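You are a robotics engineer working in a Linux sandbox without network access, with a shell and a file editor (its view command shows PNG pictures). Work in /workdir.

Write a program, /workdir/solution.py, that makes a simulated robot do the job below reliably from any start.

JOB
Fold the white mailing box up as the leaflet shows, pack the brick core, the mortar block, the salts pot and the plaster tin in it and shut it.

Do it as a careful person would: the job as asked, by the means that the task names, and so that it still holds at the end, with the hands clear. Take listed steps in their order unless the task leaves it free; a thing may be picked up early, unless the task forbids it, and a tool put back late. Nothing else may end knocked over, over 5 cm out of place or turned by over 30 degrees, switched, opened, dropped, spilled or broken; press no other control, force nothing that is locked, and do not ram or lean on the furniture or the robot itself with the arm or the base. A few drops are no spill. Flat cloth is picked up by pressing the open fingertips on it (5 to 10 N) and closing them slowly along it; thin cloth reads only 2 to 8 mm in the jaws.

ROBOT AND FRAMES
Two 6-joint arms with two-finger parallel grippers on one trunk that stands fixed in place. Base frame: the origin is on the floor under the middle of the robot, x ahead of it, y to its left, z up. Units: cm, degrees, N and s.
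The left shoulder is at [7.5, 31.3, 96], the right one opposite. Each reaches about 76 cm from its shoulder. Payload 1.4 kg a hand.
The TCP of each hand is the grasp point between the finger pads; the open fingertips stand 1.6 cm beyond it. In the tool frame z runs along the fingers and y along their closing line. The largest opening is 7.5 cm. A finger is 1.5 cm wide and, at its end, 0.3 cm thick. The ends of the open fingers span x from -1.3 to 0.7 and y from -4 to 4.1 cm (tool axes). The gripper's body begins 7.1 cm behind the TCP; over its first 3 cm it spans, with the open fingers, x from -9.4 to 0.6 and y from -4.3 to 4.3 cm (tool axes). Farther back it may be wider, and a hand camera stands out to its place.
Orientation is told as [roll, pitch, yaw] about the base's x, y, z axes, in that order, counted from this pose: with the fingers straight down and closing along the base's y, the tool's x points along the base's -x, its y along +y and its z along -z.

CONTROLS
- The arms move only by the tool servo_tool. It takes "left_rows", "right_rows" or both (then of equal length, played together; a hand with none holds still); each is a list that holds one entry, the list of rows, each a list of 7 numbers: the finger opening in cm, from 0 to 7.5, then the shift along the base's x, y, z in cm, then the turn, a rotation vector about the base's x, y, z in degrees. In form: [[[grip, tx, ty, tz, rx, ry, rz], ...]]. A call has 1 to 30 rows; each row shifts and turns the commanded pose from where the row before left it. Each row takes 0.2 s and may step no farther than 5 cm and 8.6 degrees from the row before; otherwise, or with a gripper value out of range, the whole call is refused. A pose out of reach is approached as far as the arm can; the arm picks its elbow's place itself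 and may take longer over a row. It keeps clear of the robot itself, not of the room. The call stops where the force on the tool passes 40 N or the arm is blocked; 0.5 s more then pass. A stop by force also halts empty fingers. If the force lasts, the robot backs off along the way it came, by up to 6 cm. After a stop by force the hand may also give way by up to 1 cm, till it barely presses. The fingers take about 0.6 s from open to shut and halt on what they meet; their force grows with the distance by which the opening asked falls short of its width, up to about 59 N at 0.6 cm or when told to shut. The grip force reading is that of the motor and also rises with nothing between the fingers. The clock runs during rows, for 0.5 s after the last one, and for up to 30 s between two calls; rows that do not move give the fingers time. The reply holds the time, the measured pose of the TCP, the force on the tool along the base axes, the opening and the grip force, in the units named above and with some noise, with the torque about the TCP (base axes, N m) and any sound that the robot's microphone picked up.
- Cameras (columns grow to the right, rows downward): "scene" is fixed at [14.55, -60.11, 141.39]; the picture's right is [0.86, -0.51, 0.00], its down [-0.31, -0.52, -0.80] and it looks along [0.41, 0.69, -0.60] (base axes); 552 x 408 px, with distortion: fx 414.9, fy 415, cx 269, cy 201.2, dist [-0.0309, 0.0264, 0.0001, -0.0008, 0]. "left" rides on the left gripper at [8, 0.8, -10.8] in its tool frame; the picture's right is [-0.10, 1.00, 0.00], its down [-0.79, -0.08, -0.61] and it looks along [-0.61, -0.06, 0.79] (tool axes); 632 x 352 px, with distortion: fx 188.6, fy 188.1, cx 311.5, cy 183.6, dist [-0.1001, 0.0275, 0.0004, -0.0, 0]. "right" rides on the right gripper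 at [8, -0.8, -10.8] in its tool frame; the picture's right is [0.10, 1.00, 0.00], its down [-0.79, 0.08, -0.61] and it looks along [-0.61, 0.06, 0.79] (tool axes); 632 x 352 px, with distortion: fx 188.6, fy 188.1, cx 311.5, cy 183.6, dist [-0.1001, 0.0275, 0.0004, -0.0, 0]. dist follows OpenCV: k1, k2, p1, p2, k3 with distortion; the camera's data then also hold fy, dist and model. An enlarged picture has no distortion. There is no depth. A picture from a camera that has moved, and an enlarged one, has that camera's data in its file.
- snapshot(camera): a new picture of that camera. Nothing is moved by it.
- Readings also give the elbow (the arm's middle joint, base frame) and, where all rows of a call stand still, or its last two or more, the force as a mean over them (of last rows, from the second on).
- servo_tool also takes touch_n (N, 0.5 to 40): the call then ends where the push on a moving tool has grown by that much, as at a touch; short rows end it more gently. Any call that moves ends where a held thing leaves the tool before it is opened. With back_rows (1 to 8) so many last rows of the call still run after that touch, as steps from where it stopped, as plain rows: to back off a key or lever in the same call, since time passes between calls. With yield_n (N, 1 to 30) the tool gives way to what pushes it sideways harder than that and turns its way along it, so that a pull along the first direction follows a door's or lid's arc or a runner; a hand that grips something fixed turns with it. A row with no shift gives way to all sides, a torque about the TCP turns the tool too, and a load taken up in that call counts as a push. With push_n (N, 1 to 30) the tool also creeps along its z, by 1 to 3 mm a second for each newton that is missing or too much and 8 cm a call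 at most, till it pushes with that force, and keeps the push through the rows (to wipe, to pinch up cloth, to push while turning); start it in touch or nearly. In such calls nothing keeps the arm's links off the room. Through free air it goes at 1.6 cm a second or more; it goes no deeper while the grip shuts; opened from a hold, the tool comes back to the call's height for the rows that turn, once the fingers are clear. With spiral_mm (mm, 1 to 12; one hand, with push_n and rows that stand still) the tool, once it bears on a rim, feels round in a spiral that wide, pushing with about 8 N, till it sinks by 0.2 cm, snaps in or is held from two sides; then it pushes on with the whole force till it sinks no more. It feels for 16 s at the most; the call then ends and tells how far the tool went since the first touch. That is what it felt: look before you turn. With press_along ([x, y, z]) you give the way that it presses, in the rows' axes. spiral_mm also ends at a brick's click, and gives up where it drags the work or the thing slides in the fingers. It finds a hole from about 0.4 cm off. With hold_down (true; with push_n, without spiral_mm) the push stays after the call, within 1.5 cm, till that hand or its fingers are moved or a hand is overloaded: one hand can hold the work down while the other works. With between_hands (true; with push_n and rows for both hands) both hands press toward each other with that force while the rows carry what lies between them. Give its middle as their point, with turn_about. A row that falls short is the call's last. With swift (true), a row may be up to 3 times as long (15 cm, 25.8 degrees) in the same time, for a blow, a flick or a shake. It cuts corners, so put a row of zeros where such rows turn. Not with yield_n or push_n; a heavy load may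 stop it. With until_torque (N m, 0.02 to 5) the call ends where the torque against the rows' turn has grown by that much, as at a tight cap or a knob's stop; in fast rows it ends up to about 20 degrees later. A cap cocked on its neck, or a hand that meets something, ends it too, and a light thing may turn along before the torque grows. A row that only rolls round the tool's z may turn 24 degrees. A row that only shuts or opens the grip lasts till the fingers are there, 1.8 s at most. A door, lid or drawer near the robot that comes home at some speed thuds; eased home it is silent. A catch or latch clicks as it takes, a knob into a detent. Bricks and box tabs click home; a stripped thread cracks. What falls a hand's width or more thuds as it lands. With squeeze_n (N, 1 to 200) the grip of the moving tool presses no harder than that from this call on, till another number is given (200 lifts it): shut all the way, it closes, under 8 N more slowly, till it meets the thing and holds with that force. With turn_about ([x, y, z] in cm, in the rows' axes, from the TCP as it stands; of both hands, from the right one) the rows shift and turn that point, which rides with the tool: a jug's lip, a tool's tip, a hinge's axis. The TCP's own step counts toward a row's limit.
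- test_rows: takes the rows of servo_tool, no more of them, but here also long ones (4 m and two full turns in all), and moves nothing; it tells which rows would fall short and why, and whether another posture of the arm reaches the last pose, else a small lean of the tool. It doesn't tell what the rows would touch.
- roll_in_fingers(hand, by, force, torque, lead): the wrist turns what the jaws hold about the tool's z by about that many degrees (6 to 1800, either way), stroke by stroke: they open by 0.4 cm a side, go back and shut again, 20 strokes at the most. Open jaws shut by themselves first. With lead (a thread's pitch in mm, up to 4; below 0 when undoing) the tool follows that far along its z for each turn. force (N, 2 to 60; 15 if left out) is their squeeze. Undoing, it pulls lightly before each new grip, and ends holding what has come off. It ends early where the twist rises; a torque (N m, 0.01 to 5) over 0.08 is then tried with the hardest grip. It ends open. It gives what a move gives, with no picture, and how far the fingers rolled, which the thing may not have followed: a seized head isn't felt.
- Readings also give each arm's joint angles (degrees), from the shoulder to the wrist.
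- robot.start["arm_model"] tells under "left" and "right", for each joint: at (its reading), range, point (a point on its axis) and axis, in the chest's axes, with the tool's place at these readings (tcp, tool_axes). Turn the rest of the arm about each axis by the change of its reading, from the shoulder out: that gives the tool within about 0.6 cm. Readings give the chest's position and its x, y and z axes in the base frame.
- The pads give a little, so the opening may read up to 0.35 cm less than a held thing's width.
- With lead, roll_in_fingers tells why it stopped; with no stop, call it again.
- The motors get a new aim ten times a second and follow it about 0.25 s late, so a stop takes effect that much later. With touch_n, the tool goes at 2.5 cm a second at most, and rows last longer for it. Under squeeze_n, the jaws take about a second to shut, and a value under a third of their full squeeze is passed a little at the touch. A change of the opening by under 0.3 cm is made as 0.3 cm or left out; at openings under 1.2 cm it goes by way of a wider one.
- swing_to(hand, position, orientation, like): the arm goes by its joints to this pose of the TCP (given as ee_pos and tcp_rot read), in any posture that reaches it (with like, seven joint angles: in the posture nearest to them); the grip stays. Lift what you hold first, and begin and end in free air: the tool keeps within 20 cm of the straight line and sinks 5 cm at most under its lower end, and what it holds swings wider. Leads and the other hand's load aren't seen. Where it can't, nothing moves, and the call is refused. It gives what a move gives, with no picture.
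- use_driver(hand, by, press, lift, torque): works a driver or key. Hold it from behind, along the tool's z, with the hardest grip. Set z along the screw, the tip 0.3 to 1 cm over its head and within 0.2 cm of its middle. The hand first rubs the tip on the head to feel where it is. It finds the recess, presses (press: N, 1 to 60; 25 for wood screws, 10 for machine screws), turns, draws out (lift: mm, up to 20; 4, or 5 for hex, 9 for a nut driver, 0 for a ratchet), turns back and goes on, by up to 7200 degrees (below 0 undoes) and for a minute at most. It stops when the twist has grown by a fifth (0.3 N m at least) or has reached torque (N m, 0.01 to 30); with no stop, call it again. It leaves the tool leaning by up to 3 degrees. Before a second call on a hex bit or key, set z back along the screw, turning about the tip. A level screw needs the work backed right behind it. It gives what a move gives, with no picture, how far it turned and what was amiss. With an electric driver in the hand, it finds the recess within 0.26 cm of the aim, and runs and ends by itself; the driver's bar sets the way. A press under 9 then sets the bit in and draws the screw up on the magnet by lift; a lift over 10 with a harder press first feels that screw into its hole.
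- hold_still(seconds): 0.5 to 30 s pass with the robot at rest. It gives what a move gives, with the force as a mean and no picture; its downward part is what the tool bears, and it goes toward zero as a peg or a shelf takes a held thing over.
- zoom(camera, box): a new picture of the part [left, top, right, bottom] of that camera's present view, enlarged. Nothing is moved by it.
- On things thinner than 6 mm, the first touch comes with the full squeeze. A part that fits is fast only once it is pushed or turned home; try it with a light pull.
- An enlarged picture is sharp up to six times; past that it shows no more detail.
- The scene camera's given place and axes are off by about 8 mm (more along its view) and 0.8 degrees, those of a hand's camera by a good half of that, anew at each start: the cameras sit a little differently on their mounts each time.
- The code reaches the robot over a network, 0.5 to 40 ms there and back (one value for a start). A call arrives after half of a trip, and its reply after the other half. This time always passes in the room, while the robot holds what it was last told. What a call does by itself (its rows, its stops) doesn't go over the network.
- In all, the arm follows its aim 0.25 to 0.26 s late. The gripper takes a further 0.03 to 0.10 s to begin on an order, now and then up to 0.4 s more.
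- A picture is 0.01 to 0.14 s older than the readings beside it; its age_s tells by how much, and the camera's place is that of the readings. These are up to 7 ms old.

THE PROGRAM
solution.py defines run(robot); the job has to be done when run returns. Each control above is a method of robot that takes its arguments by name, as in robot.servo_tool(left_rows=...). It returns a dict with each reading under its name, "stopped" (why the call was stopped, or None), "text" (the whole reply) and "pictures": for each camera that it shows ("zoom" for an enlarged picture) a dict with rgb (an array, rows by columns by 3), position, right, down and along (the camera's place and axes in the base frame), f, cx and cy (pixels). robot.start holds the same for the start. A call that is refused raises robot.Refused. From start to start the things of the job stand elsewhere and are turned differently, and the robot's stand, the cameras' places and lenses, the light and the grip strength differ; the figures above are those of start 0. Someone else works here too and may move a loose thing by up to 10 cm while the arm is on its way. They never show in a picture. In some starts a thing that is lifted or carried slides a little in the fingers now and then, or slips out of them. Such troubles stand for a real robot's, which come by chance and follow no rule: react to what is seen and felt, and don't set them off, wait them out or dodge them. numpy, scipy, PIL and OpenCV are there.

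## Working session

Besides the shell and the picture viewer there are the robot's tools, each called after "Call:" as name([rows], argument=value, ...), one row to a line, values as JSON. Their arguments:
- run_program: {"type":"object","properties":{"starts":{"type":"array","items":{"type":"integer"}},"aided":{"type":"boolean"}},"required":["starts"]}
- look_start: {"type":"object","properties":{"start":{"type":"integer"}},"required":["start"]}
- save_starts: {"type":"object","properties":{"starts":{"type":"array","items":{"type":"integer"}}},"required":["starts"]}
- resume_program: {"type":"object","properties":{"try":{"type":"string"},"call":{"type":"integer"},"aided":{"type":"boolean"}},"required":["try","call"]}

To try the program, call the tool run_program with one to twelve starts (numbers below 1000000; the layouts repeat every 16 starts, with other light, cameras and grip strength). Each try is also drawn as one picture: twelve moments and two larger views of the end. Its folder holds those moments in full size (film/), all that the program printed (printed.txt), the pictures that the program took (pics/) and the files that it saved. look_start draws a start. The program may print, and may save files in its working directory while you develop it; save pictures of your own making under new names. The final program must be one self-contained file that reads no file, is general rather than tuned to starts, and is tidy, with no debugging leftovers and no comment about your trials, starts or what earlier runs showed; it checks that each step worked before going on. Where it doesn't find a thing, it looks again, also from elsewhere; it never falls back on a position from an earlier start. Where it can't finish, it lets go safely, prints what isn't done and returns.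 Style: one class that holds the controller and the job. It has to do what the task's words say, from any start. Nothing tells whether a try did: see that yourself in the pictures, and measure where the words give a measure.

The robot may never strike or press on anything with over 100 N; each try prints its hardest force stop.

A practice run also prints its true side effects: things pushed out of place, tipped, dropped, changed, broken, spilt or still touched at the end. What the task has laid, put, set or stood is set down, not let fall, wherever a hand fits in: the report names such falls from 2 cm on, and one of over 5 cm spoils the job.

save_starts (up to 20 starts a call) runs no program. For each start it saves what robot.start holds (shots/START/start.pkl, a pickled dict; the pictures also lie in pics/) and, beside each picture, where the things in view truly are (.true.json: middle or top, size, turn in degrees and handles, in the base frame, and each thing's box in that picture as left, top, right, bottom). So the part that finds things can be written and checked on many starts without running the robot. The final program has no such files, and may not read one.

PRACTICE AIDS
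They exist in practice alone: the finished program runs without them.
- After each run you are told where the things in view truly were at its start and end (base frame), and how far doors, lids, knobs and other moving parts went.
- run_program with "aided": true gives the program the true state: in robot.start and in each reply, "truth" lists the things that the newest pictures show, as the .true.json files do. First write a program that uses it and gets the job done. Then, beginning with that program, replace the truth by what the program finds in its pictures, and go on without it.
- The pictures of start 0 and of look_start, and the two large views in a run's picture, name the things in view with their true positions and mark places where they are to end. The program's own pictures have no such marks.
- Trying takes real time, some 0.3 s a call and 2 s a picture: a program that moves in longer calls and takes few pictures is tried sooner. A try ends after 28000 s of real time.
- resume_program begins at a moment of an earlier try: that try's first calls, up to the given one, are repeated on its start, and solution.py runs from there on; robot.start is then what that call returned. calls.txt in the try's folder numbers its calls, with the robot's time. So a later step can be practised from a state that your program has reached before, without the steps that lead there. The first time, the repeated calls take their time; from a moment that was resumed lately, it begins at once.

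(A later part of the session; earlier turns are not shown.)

```bash
cd /workdir && cat src/z_dev.py && ls runs | tail -14
```

```text
# ================= development harness =================
import os, pickle, time, traceback, sys
np.set_printoptions(precision=2, suppress=True, linewidth=220)
import types
_m = types.ModuleType('solmod'); sys.modules['solmod'] = _m; _m.Way = Way; Way.__module__ = 'solmod'
LIVE = 'runs' in os.getcwd()
def LOG(*a):
    if LIVE:
        with open('log.txt', 'a') as f: print(*a, file=f)
    else: print(*a, flush=True)
def DUMP(name, x):
    if LIVE:
        with open(name, 'ab') as f: pickle.dump(x, f)
def START(): return int(os.getcwd().split('start')[-1].split('_')[0]) if LIVE else int(os.environ.get('START', 0))
PART = {'front wall': 'front', 'wall top': 'top', 'inner wall': 'inner', 'back wall': 'back', 'lid': 'lid', 'lid flap': 'flap'}
for _w, _t in (('right', '+'), ('left', '-')):
    PART.update({_w + ' side': 'side' + _t, _w + ' front ear': 'front ear' + _t, _w + ' back ear': 'back ear' + _t, _w + ' lid wing': 'wing' + _t})
SHORT = {n: n.replace('front ear', 'fe').replace('back ear', 'be').replace('side', 's').replace('wing', 'w') for n in NAMES}
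class Proxy:
    def __init__(s, r, calls=0):
        s.r = r; s.start = r.start; s.Refused = r.Refused; s.calls = calls; s.moves = 0; s.truth = {}; s.age = {}; s.absorb(r.start)
    def absorb(s, rep):
        T = rep.get('truth') or []
        if isinstance(T, dict): T = T['things']
        T = {t['name'].replace('white mailing box ', ''): t for t in T}
        s.age.update({k: s.moves for k in T}); s.truth.update(T)
    def __getattr__(s, n):
        def f(**k):
            s.calls += 1; s.moves += n not in ('snapshot', 'zoom'); rep = getattr(s.r, n)(**k); s.absorb(rep)
            for l in rep.get('text', '').split('\n'):
                if any(w in l.lower() for w in ('sound', 'heard', 'click', 'thud', 'out of reach')): LOG(f'   ## c{s.calls}', l[-100:])
            if rep.get('stopped'): LOG(f'   ## c{s.calls} stopped', rep['stopped'])
            return rep
        return f
    def angles(s): return {PART[k]: t['now'] for k, t in s.truth.items() if k in PART and s.age.get(k) == s.moves}
    def text(s, full=False):
        b = s.truth.get('white mailing box')
        if not b: return ''
        now = {SHORT[PART[k]]: round(t['now']) for k, t in sorted(s.truth.items()) if k in PART}; now['at'] = '%.1f,%.1f,%.0f/%s' % (*b['centre'][:2], b['yaw'], b['tilt'])
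        old = s.__dict__.setdefault('shown', {k: 0 for k in SHORT.values()})
        new = {k: v for k, v in now.items() if full and v or (v != old.get(k) if k == 'at' else abs(v - old.get(k, 0)) > 1)}; old.update(new)
        return ' '.join(f'{k}={v}' for k, v in new.items())
def fmt(x):
    if isinstance(x, Plan): return f'{x.cost:.1f} ' + ' '.join(h[0] + fmt(v) for h, v in x.settings.items()) + (' SLIDE' + fmt(x.slide) if x.slide else '')
    if isinstance(x, dict): return '{' + ' '.join(f'{k}:{fmt(v)}' for k, v in x.items()) + '}'
    return f'{x:.2g}' if isinstance(x, float) and abs(x) < 10 else f'{x:.0f}' if isinstance(x, float) else str(x)
class Done(Exception): pass
class Dev(BoxPacker):
    count = 0
    def note(s, *a):
        if a[0] == 'try': return
        if a[0] == 'seen':
            b, main = a[1:]
            T = s.robot.angles(); box = b.state[BOX]
            names = [n for n, m in zip(NAMES, main) if m and n != 'base'] if not main.all() else []
            wrong = [n for n in T if abs(T[n] - box[CREASE[n]]) > (6 if n not in ('top', 'inner') else 15)]
            t = s.robot.truth.get('white mailing box')
            pose = ''
            if t and s.robot.age['white mailing box'] == s.robot.moves and abs((box[5] - t['yaw'] + 180) % 360 - 180) > 3: pose = f' YAW OFF {box[5]:.0f}/{t["yaw"]:.0f}'
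            LOG(f' c{s.robot.calls} seen {b.hits[main].sum()}-{b.misses[main].sum()} all {b.hits.sum()}-{b.misses.sum()}', *(f'{SHORT[n]}={box[CREASE[n]]:.0f}' for n in names[:3]),
                *(f'WRONG {SHORT[n]}={box[CREASE[n]]:.0f}/{T[n]:.0f}' for n in wrong), pose)
            return
        if a[0] == 'sample':
            t = s.robot.truth.get(a[1])
            a = a[:4] + (f"{a[4]['x']:.1f},{a[4]['y']:.1f},{a[4]['heading']:.0f}",) + ((f"true {t['centre'][0]:.1f},{t['centre'][1]:.1f},{t['yaw']:.0f}",) if t else ())
        LOG(f' c{s.robot.calls}', *map(fmt, a))
    def follow(s, paths, **k):
        super().follow(paths, **k)
        for h in paths:
            if s.now[h].step >= 2 and not s.now[h].force.any() and length(s.miss(h)) < 0.7:
                t = s.robot.text()
                if t: LOG(f"   . c{s.robot.calls} {h[0]} |", t)
                continue
            LOG(f"   . c{s.robot.calls} {h[0]} z{(lambda p, R: p[2] + TIP * R[2, 2] - TABLE)(*s.true_pose(h)):.1f}", *np.round(turn(UP, -s.box[5]) @ s.miss(h), 1), 'F', *np.round(turn(UP, -s.box[5]) @ s.felt(h), 1), *(['g', s.reading[h + '_finger_gap']] if s.now[h].gap or s.held[h] else []), '|', s.robot.text())
    def send(s, aims, **k):
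        try: return super().send(aims, **k)
        finally: s.record()
    def record(s):
        box = s.box.copy()
        for k, t in s.robot.truth.items():
            if k in PART: box[CREASE[PART[k]]] = t['now']
        rec = dict(call=s.robot.calls, box=box, truth=dict(s.robot.truth), hands={})
        for h in HANDS:
            q = s.read_joints(h); F = s.felt(h)
            rec['hands'][h] = (*s.true_pose(h, q - LINK_GIVE * joint_load(h, q, F)), s.reading[h + '_finger_gap'], F, s.now[h].p, s.now[h].R, s.now[h].gap)
        DUMP('rec.pkl', rec)
    def develop(s, p):
        s.__dict__.setdefault('raw', []).append(dict(p, rgb=cv2.imencode('.png', p['rgb'])[1]))
        return super().develop(p)
    def event(s, kind, before, **more):
        DUMP('looks.pkl', dict(kind=kind, call=s.robot.calls, pictures=s.__dict__.pop('raw', []), before=before, state=s.state.copy(), spread=s.spread.copy(), mount=s.camera_mount,
             truth=dict(s.robot.truth), angles=s.robot.angles(), packed=dict(s.packed), places=dict(s.places), leaflet=s.leaflet, nearest=s.nearest, hues={c: np.median(h, 0) for c, h in s.table_hues.items() if h}, clicks=s.clicks, **more))
    def interpret(s, pictures, guesses):
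        s.guesses = guesses
        return super().interpret(pictures, guesses)
    def adopt(s, belief):
        before = s.state.copy(), s.spread.copy()
        super().adopt(belief)
        g = s.__dict__.pop('guesses', None)
        if amiss(belief, CARD, 0.6): LOG(f' c{s.robot.calls} POOR FIT {belief.hits.sum()}-{belief.misses.sum()}')
        s.event('look' if g is None else 'check', before, expected=g and g[0], guesses=g, belief=belief[:])
    def find_sample(s, picture, name, *a):
        found = super().find_sample(picture, name, *a)
        if 'raw' in s.__dict__: s.event('things', (s.state.copy(), s.spread.copy()))
        return found
    def mark(s, text):
        LOG(f'== {s.count} {text} call {s.robot.calls} t={s.reading["clock"]:.0f} cpu={time.process_time():.0f}')
    def survey(s):
        if not s.count:
            s.mark('survey'); super().survey(); s.count = 1
    def attempt(s, step, name):
        s.old_truth = s.robot.truth
        if LIVE: pickle.dump((s.robot.calls, {k: v for k, v in s.__dict__.items() if k not in ('robot', 'load', 'raw')}, dict(s.robot.start)), open(f'state{s.count}.pkl', 'wb'))
        if s.count >= CONFIG.get('until', 999) or step == CONFIG.get('before') or s.tries[step, name] >= CONFIG.get('tries', 99): raise Done
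        s.mark(f'{step} {name}' + (f' AGAIN{s.tries[step, name] + 1}' if s.tries[step, name] else ''))
        s.count += 1
        if 'exp' in CONFIG and step == CONFIG['at']:
            G = dict(globals()); exec(open('/workdir/' + CONFIG['exp']).read(), G); G['experiment'](s); raise Done
        super().attempt(step, name)
def run(robot):
    src = CONFIG.get('resume', {}); src = src.get(START()) if isinstance(src, dict) else src
    if src and robot.start.get('clock', 1) > 0.01:
        calls, D, start = pickle.load(open(f'/workdir/runs/{src}.pkl', 'rb'))
        job = Dev.__new__(Dev); job.__dict__.update(D); job.robot = Proxy(robot, calls); job.robot.truth = {**job.old_truth, **job.robot.truth}; job.robot.start = start; job.load = None
    else: job = Dev(Proxy(robot))
    try: job.do_job()
    except Done: LOG('STOPPED BY HARNESS')
    except Exception: LOG(traceback.format_exc()[-700:])
    job.mark('end'); LOG('LEFT', len(job.steps_left()), job.robot.text(True))
071_start91
072_start88
073_start100
073_start101
073_start102
073_start103
073_start104
073_start105
073_start107
073_start110
073_start111
073_start96
073_start97
073_start99
```

```bash
cd /workdir && cat src/c_see.py
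```

```text
    # ------------------------------------------------------------ seeing

    def photograph(self, camera, close=False):
        """A new picture with the arms' readings at that time. A close one of the scene shows only the box."""
        if close and camera == "scene":
            whole = dict(self.robot.start["pictures"]["scene"], camera=camera)
            points = edges_of(self.box)[::4, None] + 4 * np.vstack([np.eye(3), -np.eye(3)])
            pixels = project(whole, *self.camera_pose(whole), points).reshape(-1, 2)
            corners = np.clip([pixels.min(0), pixels.max(0)], 0, whole["rgb"].shape[1::-1])
            picture = self.call("zoom", camera=camera, box=corners.astype(int).ravel().tolist())["pictures"]["zoom"]
        else:
            picture = self.call("snapshot", camera=camera)["pictures"][camera]
        picture = dict(picture, camera=camera, joints={hand: self.read_joints(hand) for hand in HANDS},
                       gaps={hand: self.reading[hand + "_finger_gap"] for hand in HANDS}, shake=0.3)
        if camera in HANDS:
            (eye, view), (at, axis) = stated_pose(picture), self.camera_mount[camera]
            R = view @ axis.T
            q = arm_joints(camera, eye - R @ at, R)
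            picture["joints"][camera] = q - LINK_GIVE * joint_load(camera, q, self.now[camera].force)
            picture["shake"] = 1 + length(self.now[camera].force) / 5
        return self.develop(picture)

    def develop(self, picture):
        """Add the colours against the table's, and a tint: 0 on white card in light or shade, 1 on what is brown."""
        height, width = picture["rgb"].shape[:2]
        lens = np.array([[picture["f"], 0, picture["cx"]], [0, picture.get("fy", picture["f"]), picture["cy"]], [0, 0, 1]])
        pixels = vec(*np.meshgrid(np.arange(0, width, COARSE), np.arange(0, height, COARSE))) + (COARSE - 1) / 2
        rays = cv2.undistortPoints(pixels.reshape(-1, 1, 2), lens, np.array(picture.get("dist", np.zeros(5)), float))
        rays = unit(vec(*rays[:, 0].T, 1))
        eye, view = self.camera_pose(picture)
        sights = rays @ view.T
        hidden = self.behind_arms(picture, eye, sights).reshape(pixels.shape[:2])
        rgb = cv2.GaussianBlur(picture["rgb"].astype(np.float32), (0, 0), 0.8)
        rgb[hidden.repeat(COARSE, 0).repeat(COARSE, 1)[:height, :width]] = np.nan
        colour = np.log(rgb + 3) @ np.array([[1 / 3, 1, 1], [1 / 3, 0, -2], [1 / 3, -1, 1]], np.float32)
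        bare = (np.abs(landing(eye, sights)[:, :2] - (52, 0)) < (24, 52)).all(1) & self.on_bare_table(eye, sights)
        table = sample_all(colour, pixels.reshape(-1, 2)[bare & np.isinf(cast(box_frames(self.box), eye, sights))])
        table = table[np.isfinite(table[:, 0])]
        hues = self.table_hues[picture["camera"]]
        if len(table) > 500:
            hues.append(np.median(table[table[:, 1] > np.percentile(table[:, 1], 80) - 0.1, 1:], 0))
        hue = np.median(hues or [(np.nan, np.nan)], 0)
        colour -= (np.median(np.append(table[length(table[:, 1:] - hue) < 0.06, 0], 4.5)), *hue)
        colour[rgb[..., 2] > 245, 1:] = -0.29, -0.02  # what is overexposed counts as white
        tint = np.clip((colour[..., 1] + 0.24) / 0.14, 0, 1)
        return dict(picture, colour=colour, tint=tint, rays=rays, ray_tint=sample(tint, pixels).ravel())

    def camera_pose(self, picture, state=None):
        state = self.state if state is None else state
        camera = picture["camera"]
        if camera == "scene":
            eye, view = stated_pose(picture)
            return eye + state[..., SCENE][..., :3], turn(state[..., SCENE][..., 3:]) @ view
        errors = state[..., ARM[camera]]
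        p, R = self.true_pose(camera, picture["joints"][camera], errors)
        at, axis = self.camera_mount[camera]
        return p + apply(R, at + errors[..., 16:19]), R @ turn(errors[..., 19:22]) @ axis

    def behind_arms(self, picture, eye, rays):
        """Which rays pass through or close by an arm."""
        hidden = np.zeros(rays.shape[:-1], bool)
        for hand in HANDS:
            balls = self.balls(self.true_links(hand, picture["joints"][hand]), picture["gaps"][hand]) - eye
            own = hand == picture["camera"]
            shown = (LINK == 3) & ~CAMERA_BALLS & (FROM_TIP < 12) if own else LINK >= 0
            radius = RADIUS[shown] + (0.7 if own else 1.0 + 0.06 * FROM_TIP[shown])
            along = np.maximum(rays @ balls[shown].T, 0)
            hidden |= (dot(balls[shown], balls[shown]) - along ** 2 < radius ** 2).any(-1)
        return hidden

    def on_bare_table(self, eye, rays):
        """Which rays would meet nothing but the table if the box weren't there."""
        spots = landing(eye, rays)
        return ((spots[..., 0] > self.nearest - 7) & (np.abs(spots[..., 1]) < 55)
                & ((spots - self.leaflet[1]) @ self.leaflet[0][:, 0] < -1))

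    def outline(self, picture, eye, view, frames, which=slice(None)):
        """Where the picture should show the card against the table, or a brown cut edge."""
        owner = EDGE_OWNER[which]
        points = apply(frames[0][owner], EDGE_POINTS[which]) + frames[1][owner]
        outward, normal, sight = apply(frames[0][owner], EDGE_OUTWARD[which]), frames[0][owner, :, 2], unit(points - eye)
        away = unit(np.cross(np.cross(outward, normal), sight))
        away *= np.where(dot(away, outward) < 0, -1, 1)[:, None]
        pixels = project(picture, eye, view, points)
        size = 0.05 / (length(project(picture, eye, view, points + 0.05 * away) - pixels) + 1e-9)
        far = cast(frames, eye, unit(points + times(np.outer((0, -1, 1), 2 * size + 0.25), away) - eye))
        (inside, outside), bare = np.isfinite(far[1:]), self.on_bare_table(eye, sight)
        brown = FLUTED[which] & (dot(outward, sight) < -0.3)
        rise, fall = inside & (brown | bare & ~outside), outside & (brown | bare & ~inside)
        half = HALF * np.abs(dot(away, normal))
        half = np.where(rise & fall, np.maximum(half, 0.8 * size), np.where(brown, half, -half))
        keep = (rise | fall) & (far[0] > length(points - eye) - 0.1) & (size < 0.6)
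        keep &= np.isfinite(sample(picture["tint"], pixels))
        return Outline(*(part[keep] for part in (points, away, size, owner, rise * 1.0, fall * 1.0, half)))

    @staticmethod
    def contrast(picture, eye, view, edge, marks, span):
        """How clearly the tint changes as the outline says, at these distances from it."""
        at = marks + np.stack([-edge.half - span, -edge.half + span, edge.half - span, edge.half + span])[..., None]
        tint = sample(picture["tint"], project(picture, eye, view, edge.points[:, None] + times(at, edge.away[:, None])))
        rise, fall = np.array([edge.rise, edge.fall])[..., None] / (edge.rise + edge.fall)[:, None]
        return np.nan_to_num(rise * (tint[1] - tint[0]) + fall * (tint[2] - tint[3]))

    def edge_rows(self, picture, state, jolt, shrink):
        """Find the outline near where the state puts it: offsets, their slopes in the state, reach, panels."""
        steps = np.vstack([state, state + 1e-3 * np.eye(len(state))[:BOX.start]])
        eyes, views = self.camera_pose(picture, steps)
        spins = np.vstack([np.radians(rotvec(views[1:] @ views[0].T)) / 1e-3, np.zeros((3, 3)), np.radians(np.eye(3))])
        shifts = np.vstack([(eyes[1:] - eyes[0]) / 1e-3, np.eye(3), np.zeros((3, 3))])
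        eye, view = eyes[0] + jolt[:3], turn(jolt[3:]) @ views[0]
        frames = box_frames(state[BOX])
        points, away, size, owner, *_ = edge = self.outline(picture, eye, view, frames)
        by_camera = -(away @ shifts.T + np.cross(points - eye, away) @ spins.T)
        hinges = apply(frames[0], np.array([[*p.hinge, 0] for p in PANELS.values()])) + frames[1]
        folds = apply(frames[0], np.cross([[*p.outward, 0] for p in PANELS.values()], UP))
        whole = turn(UP, state[BOX][5])
        by_pose = np.radians(np.cross(points - state[BOX][:3], away) @ whole)
        by_crease = np.radians(dot(np.cross(folds, points[:, None] - hinges), away[:, None])) * MOVES[owner]
        slopes = np.hstack([by_camera[:, :-6], away, by_pose, by_crease, by_camera[:, -6:]])
        doubt = np.sqrt(dot(slopes[:, :-6] @ self.spread, slopes[:, :-6]) + slopes[:, -6:] ** 2 @ shake(picture) ** 2) / size
        reach = np.maximum(np.minimum(2.5 * doubt, 36) * shrink, 3)
        marks = np.linspace(-1, 1, 49) * (reach * size)[:, None]
        contrast = self.contrast(picture, eye, view, edge, marks, np.maximum(0.8, reach / 20) * size)
        best = (contrast * np.exp(-0.5 * np.linspace(-1, 1, 49) ** 2)).argmax(1)
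        rows = np.arange(len(best))
        found = (contrast[rows, best] > 0.18) & (best > 0) & (best < 48)
        return marks[rows, best], slopes, reach, size, found, owner

    def fit(self, pictures):
        """Refine the whole state on the card's outline."""
        count = len(self.state)
        size_all = count + 6 * len(pictures)
        prior = np.zeros((size_all, size_all))
        prior[:count, :count] = np.linalg.inv(self.spread)
        prior[count:, count:] = np.diag(np.concatenate([shake(picture) for picture in pictures]) ** -2.0)
        change = np.zeros(size_all)
        for shrink in (1, 1, 0.7, 0.5, 0.35, 0.25, 0.15, 0.1, 0, 0):
            parts = []
            for i, picture in enumerate(pictures):
                own = slice(count + 6 * i, count + 6 * i + 6)
                offset, slopes, *rest = self.edge_rows(picture, self.state + change[:count], change[own], shrink)
                wide = np.zeros((len(offset), size_all))
                wide[:, :count], wide[:, own] = slopes[:, :count], slopes[:, count:]
                parts.append((offset, wide, *rest))
            offset, slopes, reach, size, found, owner = (np.concatenate(part) for part in zip(*parts))
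            noise = np.hypot(reach * size / 5, 0.05)
            step = np.zeros(size_all)
            for _ in range(5):
                weight = found / (1 + ((offset - slopes @ step) / noise) ** 2) / (2.5 * noise) ** 2
                known = prior + slopes.T @ (slopes * weight[:, None])
                step = np.linalg.solve(known, slopes.T @ (weight * offset) - prior @ change)
            change += step
        matched = found & (np.abs(offset - slopes @ step) < 1.2 * size + 0.1)
        hits, misses = (np.bincount(owner[which], minlength=len(NAMES)) for which in (matched, ~matched))
        return Belief(self.state + change[:count], np.linalg.inv(known)[:count, :count], hits, misses)

    def match(self, views, pivot, ranges, count):
        """The shift and turn with which some weighted points pick up the most of their pictures' maps."""
        poses = [self.camera_pose(picture) for picture, *_ in views]

        def cost(a):
            R, offset = slid(pivot, vec(a["x"], a["y"], 0), a["turn"])
            return -sum(np.nan_to_num(sample(image, project(picture, *pose, points @ inverse(R) + offset[:, None])))
                        @ weights for (picture, image, points, weights), pose in zip(views, poses))

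        worst, best = self.search(cost, dict(zip(("x", "y", "turn"), ranges)), count, 7, [(0, 0, 0)], 0.02)
        return -worst, vec(best["x"], best["y"], 0), best["turn"]

    def locate(self, pictures, shift, heading, count):
        """Find the box within these bounds of where it was, by the contrast across its silhouette."""
        views, depths = [], np.array([-3, -1, 1, 3]) * (0.25 + shift / 25)
        for picture in pictures:
            edge = self.outline(picture, *self.camera_pose(picture), box_frames(self.box))
            rim = np.flatnonzero((edge.rise > edge.fall) & (edge.size < 0.3))[::5]
            points = edge.points[rim, None] + times(depths, edge.away[rim, None])
            views.append((picture, picture["tint"] - 0.5, points.reshape(-1, 3), np.tile(np.sign(depths), len(rim))))
        score, shift, angle = self.match(views, self.box, [(-shift, shift)] * 2 + [(-heading, heading)], count)
        self.box[POSE] += *shift[:2], angle
        return score

    def scan(self, pictures, options):
        """Of these settings of some creases, the one at which the card covers what is white and shows its cut edges."""
        moving = np.any([moved_by(name) for name in options[0]], 0)
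        states = [box_frames(self.folded(**angles)) for angles in options]
        swept = np.concatenate([edges_of(self.folded(**angles))[moving[EDGE_OWNER]] for angles in options[::4]])
        middle = (swept.min(0) + swept.max(0)) / 2
        scores = np.zeros(len(options))
        for picture in pictures:
            eye, view = self.camera_pose(picture)
            rays, tint = picture["rays"] @ view.T, picture["ray_tint"]
            keep = np.isfinite(tint) & (length(np.cross(middle - eye, rays)) < length(swept - middle).max() + 1)
            keep[keep] = np.isinf(cast(states[0], eye, rays[keep], np.flatnonzero(~moving)))
            area = (COARSE * length(middle - eye) / picture["f"]) ** 2 * picture["rays"][:, 2] ** 3
            gain = (area * ((1 - tint) * self.on_bare_table(eye, rays) - tint))[keep]
            for i, frames in enumerate(states):
                scores[i] += gain @ np.isfinite(cast(frames, eye, rays[keep], np.flatnonzero(moving)))
                edge = self.outline(picture, eye, view, frames, FLUTED)
                clear = self.contrast(picture, eye, view, edge, np.array([-0.15, 0, 0.15]), 1.2 * edge.size).max(1)
                scores[i] += (np.minimum(clear, 0.6) - 0.2) @ (edge.rise * edge.fall) * 2
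        return options[scores.argmax()]

    @staticmethod
    def whiteness(picture):
        bright, warm, _ = np.moveaxis(picture["colour"], -1, 0)
        return np.clip(4 * bright - 1, 0, 1) * np.clip(-10 * warm - 0.5, 0, 1) - 0.5

    def find_card(self, picture):
        """Find the flat card anywhere on the table. Tells whether it was found."""
        points = grid(np.arange(-18, 19, 2.0), np.arange(-22, 36, 2.0), TABLE)
        views = [(picture, self.whiteness(picture), points, np.where(panel_at(points) < 0, -1.0, 1.0))]
        _, shift, heading = max((self.match(views, TABLE * UP, [(25, 65), (-20, 20), (first, first + 60)], 200)
                                 for first in range(-180, 180, 60)), key=lambda found: found[0])
        for index, value, doubt in ((0, shift[0], 1.5), (1, shift[1], 1.5), (5, heading, 3)):
            self.expect(index, value, doubt)
        self.nearest = shift[0] - 8
        fit = self.fit([picture])
        self.note("card", fit.hits.sum(), fit.misses.sum())
        if fit.hits.sum() < max(120, 2.5 * fit.misses.sum()):
            return False
        self.state, self.spread = fit[:2]
        return True

    def find_leaflet(self, picture):
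        """Find the leaflet on its stand behind the card. Tells whether it was found."""
        slope, top = unit(np.array(LEAFLET) * (1, 0, 1)), np.hypot(*LEAFLET[::2])
        plan = grid(np.linspace(-1, 1, 9), np.linspace(-1, 1, 9))
        plan = plan[np.abs(plan).max(1) == 1]
        depths = np.array([-3, -1, -0.4, 0.4, 1, 3])
        points = plan * (LEAFLET[1], top / 2) + times(depths[:, None], np.trunc(plan))
        points = times(points[..., 0], Y) + times(points[..., 1] + top / 2, slope) + TABLE * UP
        views = [(picture, self.whiteness(picture), points.reshape(-1, 3), -np.sign(depths).repeat(len(plan)))]
        score, shift, heading = self.match(views, TABLE * UP, [(self.box[0] + 15, self.box[0] + 42), (-25, 25), (-25, 25)], 600)
        self.note("leaflet", score)
        if score < 40:
            return False
        self.leaflet = turn(UP, heading), shift + TABLE * UP
        return True

    def find_sample(self, picture, name, middle=(48, 0), reach=(30, 56)):
        """Find a sample near a point by the colour of its top and the contrast at its rims. Tells whether it was found."""
        (width, height), around = SIZES[name], np.arange(7.5, 360, 15)
        facing = np.round(around / 90) * 90 if name in SQUARE else around
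        eye, view = self.camera_pose(picture)

        def colour(points):
            return sample_all(picture["colour"], project(picture, eye, view, points))

        def cost(a, span=0.2):
            top, heading = vec(a["x"], a["y"], TABLE + height), a["heading"][:, None]
            normal = vec(cos(heading + facing), sin(heading + facing), 0)
            spokes = times(width / 2 / cos(around - facing), vec(cos(heading + around), sin(heading + around), 0))
            rims = top[:, None] + spokes - times(np.array([0, height])[:, None, None], UP)
            probe = times(np.maximum(span, 1.2 * length(top - eye) / picture["f"])[:, None], normal)
            step = np.tanh(np.nan_to_num(length((colour(rims + probe) - colour(rims - probe)) / (0.4, 0.2, 0.15))))
            near = dot(normal, rims[1] - eye) < 0
            sharp = np.where(near, (step[0] + step[1]) / 2, step[0]).mean(1)
            wrong = (colour(top[:, None] + 0.72 * spokes) - COLOURS[name]) / (0.35 * np.abs(COLOURS[name]) + (0.2, 0.04, 0.03))
            alike = np.nan_to_num(np.exp(-dot(wrong, wrong) / 2)).mean(1)
            open_view = cast(box_frames(self.box), eye, unit(top - eye)) > length(top - eye)
            possible = (self.leaflet_room(top) > 1) & (self.doubled() | (panel_at(self.on_floor(top)) < 0))
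            return -sharp * np.minimum(2 * alike, 0.7 + 0.3 * alike) * open_view * possible

        ranges = {"x": middle[0] + np.array([-1, 1]) * reach[0], "y": middle[1] + np.array([-1, 1]) * reach[1],
                  "heading": (-50, 50)}
        seeds = grid(np.arange(*ranges["x"], 1.2), np.arange(*ranges["y"], 1.2), 0)
        best = seeds[cost(dict(zip(ranges, seeds.T)), 0.8).argmin()]
        worst, best = self.search(cost, {**ranges, "x": best[0] + np.array([-2, 2]), "y": best[1] + np.array([-2, 2])}, 200, 6, finest=0.1)
        self.note("sample", name, picture["camera"], -worst, best)
        if worst > -0.5:
            return False
        self.places[name], self.headings[name] = vec(best["x"], best["y"], TABLE + height / 2), best["heading"]
        return True

    def doubt(self, shift=0.0, heading=0.0, **creases):
        """Admit that the box may have slid, turned or folded."""
        for index, amount in [(0, shift), (1, shift), (5, heading)] + [(CREASE[n], a) for n, a in creases.items()]:
            self.spread[BOX.start + index, BOX.start + index] += amount ** 2

    def expect(self, index, value, doubt):
        """Set one value of the box's state anew, given by its index or its crease's name."""
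        i = BOX.start + CREASE.get(index, index)
        self.state[i] = value
        self.spread[i, :] = self.spread[:, i] = 0
        self.spread[i, i] = doubt ** 2

    def interpret(self, pictures, guesses):
        """The belief that explains the pictures best, starting from guesses at some creases, the likeliest first."""
        prior = self.state.copy(), self.spread.copy()

        def consider(angles, doubt, pose=None, moved=False):
            self.state, self.spread = prior[0].copy(), prior[1].copy()
            for name, angle in angles.items():
                self.expect(name, angle, doubt * (2 if "ear" in name and angle < 0 else 1))
            if pose is not None:
                self.box[POSE] = pose
                self.doubt(0.7, 2)
            if moved:
                self.locate(pictures, 13, 30, 400)
                self.locate(pictures, 2, 6, 150)
            return self.fit(pictures)

        def better(old, new):
            return max(old, new, key=lambda fit: 0.3 * fit.hits.sum() - fit.misses.sum() + 10 * (fit is old))

        best = consider(guesses[0], 3)
        for guess in guesses:
            if any(amiss(best, moved_by(name), 0.3) for name in guess) or "inner" in guess and best.hits[moved_by("inner")].sum() < 25:
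                best = better(best, consider(guess, 8))
        for guess in guesses:
            if amiss(best, CARD, 0.6):
                best = better(best, consider(guess, 5, prior[0][BOX][POSE], True))
        for name in NAMES:
            # An open lid isn't missed in the outline of a shut box, so it is always looked for.
            if name in guesses[0] and name != "top" and (name == "lid" or amiss(best, moved_by(name), 0.5)):
                self.state = best.state.copy()
                options = [{name: angle} for angle in range(0 if PANELS[name].parent == "base" else -42, 140, 6)]
                if name == "lid":
                    options = [dict(back=back, lid=lid) for back, lid in grid(range(8, 90, 16), range(0, 95, 13))]
                found = {other: self.angle(other) for other in guesses[0]}
                best = better(best, consider({**found, **self.scan(pictures, options)}, 5 + 3 * (name == "lid"), self.box[POSE]))
        self.state, self.spread = prior
        return best

    def look(self, cameras=CAMERAS):
        """Refine the state before a move. If the pictures don't fit, look for the box with all cameras."""
        pictures = [self.photograph(camera, True) for camera in cameras]
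        belief, pose = self.fit(pictures), self.box[POSE]
        if amiss(belief, CARD, 0.6):
            pictures += [self.photograph(camera) for camera in CAMERAS if camera not in cameras]
            belief = self.interpret(pictures, [{}])
        self.adopt(belief)
        if (np.abs(self.box[POSE] - pose) > (2, 2, 7)).any():
            raise Setback("the box isn't where it was")

    def adopt(self, belief):
        if not amiss(belief, CARD, 1.5):
            self.state, self.spread = belief[:2]

    def check(self, angles=(), shares=(1, 0.5, 0), others=()):
        """See how far the creases have gone towards these angles. The first of them has to be seen well."""
        angles = dict(angles)
        if self.clicks >= 2:
            angles, others = {name: angle for name, angle in angles.items() if name not in LOCKED}, ()
            for name, angle in LOCKED.items():
                self.expect(name, angle, 0.7)
        guesses = [{name: share * angle + (1 - share) * self.angle(name) for name, angle in angles.items()}
                   for share in (shares if angles else (0,))] + list(others)
        main = moved_by(next(iter(angles), "base"))
        flat = box_frames(self.box)[0][:, 2, 2] > 0.995
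        self.doubt(**{NAMES[k]: 0.5 if flat[k] else 2 for k in CARD[1:] if self.clicks < 2 or NAMES[k] not in LOCKED})
        for attempt in range(4):
            if attempt:
                self.peer(main, attempt)
            self.doubt(0.5, 2)
            belief = self.interpret([self.photograph(camera, True) for camera in CAMERAS], guesses)
            self.adopt(belief)
            self.note("seen", belief, main)
            if belief.hits[main].sum() >= 15 and not amiss(belief, main, 0.6) and not amiss(belief, CARD, 0.7):
                return
        if amiss(belief, CARD, 1.5):
            raise Unfinished("the box can't be made out")

    @contextmanager
    def folding(self, *others, **angles):
        """After a move, whether it went well or not, check whether some creases have gone to these angles or others."""
        shares = 1, 0.5, 0
        try:
            yield
        except Setback as setback:
            self.note("setback", setback)
            self.let_go()
            shares = shares[::-1]
        self.check(angles, shares, others)
```

```bash
cd /workdir && ls runs/073_start99 && grep -n "setback" runs/073_start*/log.txt | cut -c1-220; cat off.py; head -5 runs/073_start99/calls.txt
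```

```text
calls.txt
film
film.png
log.txt
looks.pkl
pics
printed.txt
rec.pkl
solution.py
state1.pkl
state10.pkl
state11.pkl
state12.pkl
state13.pkl
state14.pkl
state15.pkl
state16.pkl
state17.pkl
state18.pkl
state19.pkl
state2.pkl
state20.pkl
state21.pkl
state22.pkl
state23.pkl
state24.pkl
state25.pkl
state26.pkl
state27.pkl
state28.pkl
state3.pkl
state4.pkl
state5.pkl
state6.pkl
state7.pkl
state8.pkl
state9.pkl
runs/073_start100/log.txt:303: c546 setback the card didn't move as it should
runs/073_start101/log.txt:150: c254 setback the card didn't move as it should
runs/073_start103/log.txt:162: c295 setback the arm would meet the robot's body
runs/073_start103/log.txt:366: c659 setback the mortar block isn't in the fingers as it should be
runs/073_start104/log.txt:195: c359 setback the arm would meet the robot's body
runs/073_start104/log.txt:203: c373 setback the arm would meet the other arm
runs/073_start104/log.txt:304: c556 setback the card didn't move as it should
runs/073_start105/log.txt:388: c689 setback the mortar block isn't in the fingers as it should be
runs/073_start107/log.txt:233: c402 setback the card didn't move as it should
runs/073_start110/log.txt:174: c298 setback the card didn't move as it should
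runs/073_start110/log.txt:432: c734 setback the mortar block isn't there
runs/073_start110/log.txt:571: c906 setback stopped in row 1 (left hand): the arm was blocked (hand on something outside); the commanded pose is now the measured one
runs/073_start96/log.txt:82: c172 setback stopped in row 3 (left hand): the arm was blocked (hand on something outside); the commanded pose is now the measured one
runs/073_start96/log.txt:104: c215 setback stopped in row 1 (left hand): the arm was blocked (hand on something outside); the commanded pose is now the measured one
runs/073_start96/log.txt:125: c253 setback stopped in row 1 (left hand): the arm was blocked (hand on something outside); the commanded pose is now the measured one
runs/073_start97/log.txt:66: c147 setback stopped in row 1 (left hand): the arm was blocked (hand on something outside); the commanded pose is now the measured one
runs/073_start97/log.txt:220: c412 setback the arm would meet the other arm
runs/073_start99/log.txt:205: c387 setback stopped in row 1 (right hand): the arm was blocked (hand on something outside); the commanded pose is now the measured one
runs/073_start99/log.txt:223: c419 setback stopped in row 1 (right hand): the arm was blocked (hand on something outside); the commanded pose is now the measured one
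runs/073_start99/log.txt:260: c492 setback the arm would meet the robot's body
runs/073_start99/log.txt:268: c509 setback the arm would meet the robot's body
runs/073_start99/log.txt:276: c526 setback the arm would meet the robot's body
runs/073_start99/log.txt:296: c557 setback the arm would meet the other arm
"""offline helpers: load a pickled job state"""
import os; os.environ['OMP_NUM_THREADS']=os.environ['OPENBLAS_NUM_THREADS']='1'
import sys,pickle,importlib.util,numpy as np
sp=importlib.util.spec_from_file_location('sol','/workdir/solution.py'); S=importlib.util.module_from_spec(sp); sys.modules['sol']=S; sp.loader.exec_module(S)
class R: calls=0
def load(name):
    calls,D,start=pickle.load(open(f'/workdir/runs/{name}.pkl','rb'))
    j=S.Dev.__new__(S.Dev); j.__dict__.update(D); j.robot=R(); j.robot.start=start; j.shunned=[]; j.tried=[]; return j
def why(j,plan):
    balls=[]
    for h,(b,_) in plan.roles.items():
        ways,dis=b(plan.settings[h]); c=[float(j.judge(h,[w],1)[0][0]) for w in ways]
        qs=np.array([j.joints_for(h,w.p,w.R,w.force)[1] for w in ways]); play=np.minimum(qs-S.LOWEST,S.HIGHEST-qs).min(0)
        print('  ',h,'dislike %.1f'%float(dis),'strain',np.round(c,1),'play',np.round(play)); balls.append(j.judge(h,ways,1)[1])
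    if len(balls)==2: print('   crowd',np.round(j.crowding(balls[0],balls[1][:,:,-1:])[0],1))
1 3.6 s servo_tool
2 5.9 s servo_tool
3 6.0 s snapshot
4 6.4 s snapshot
5 11.3 s servo_tool
```

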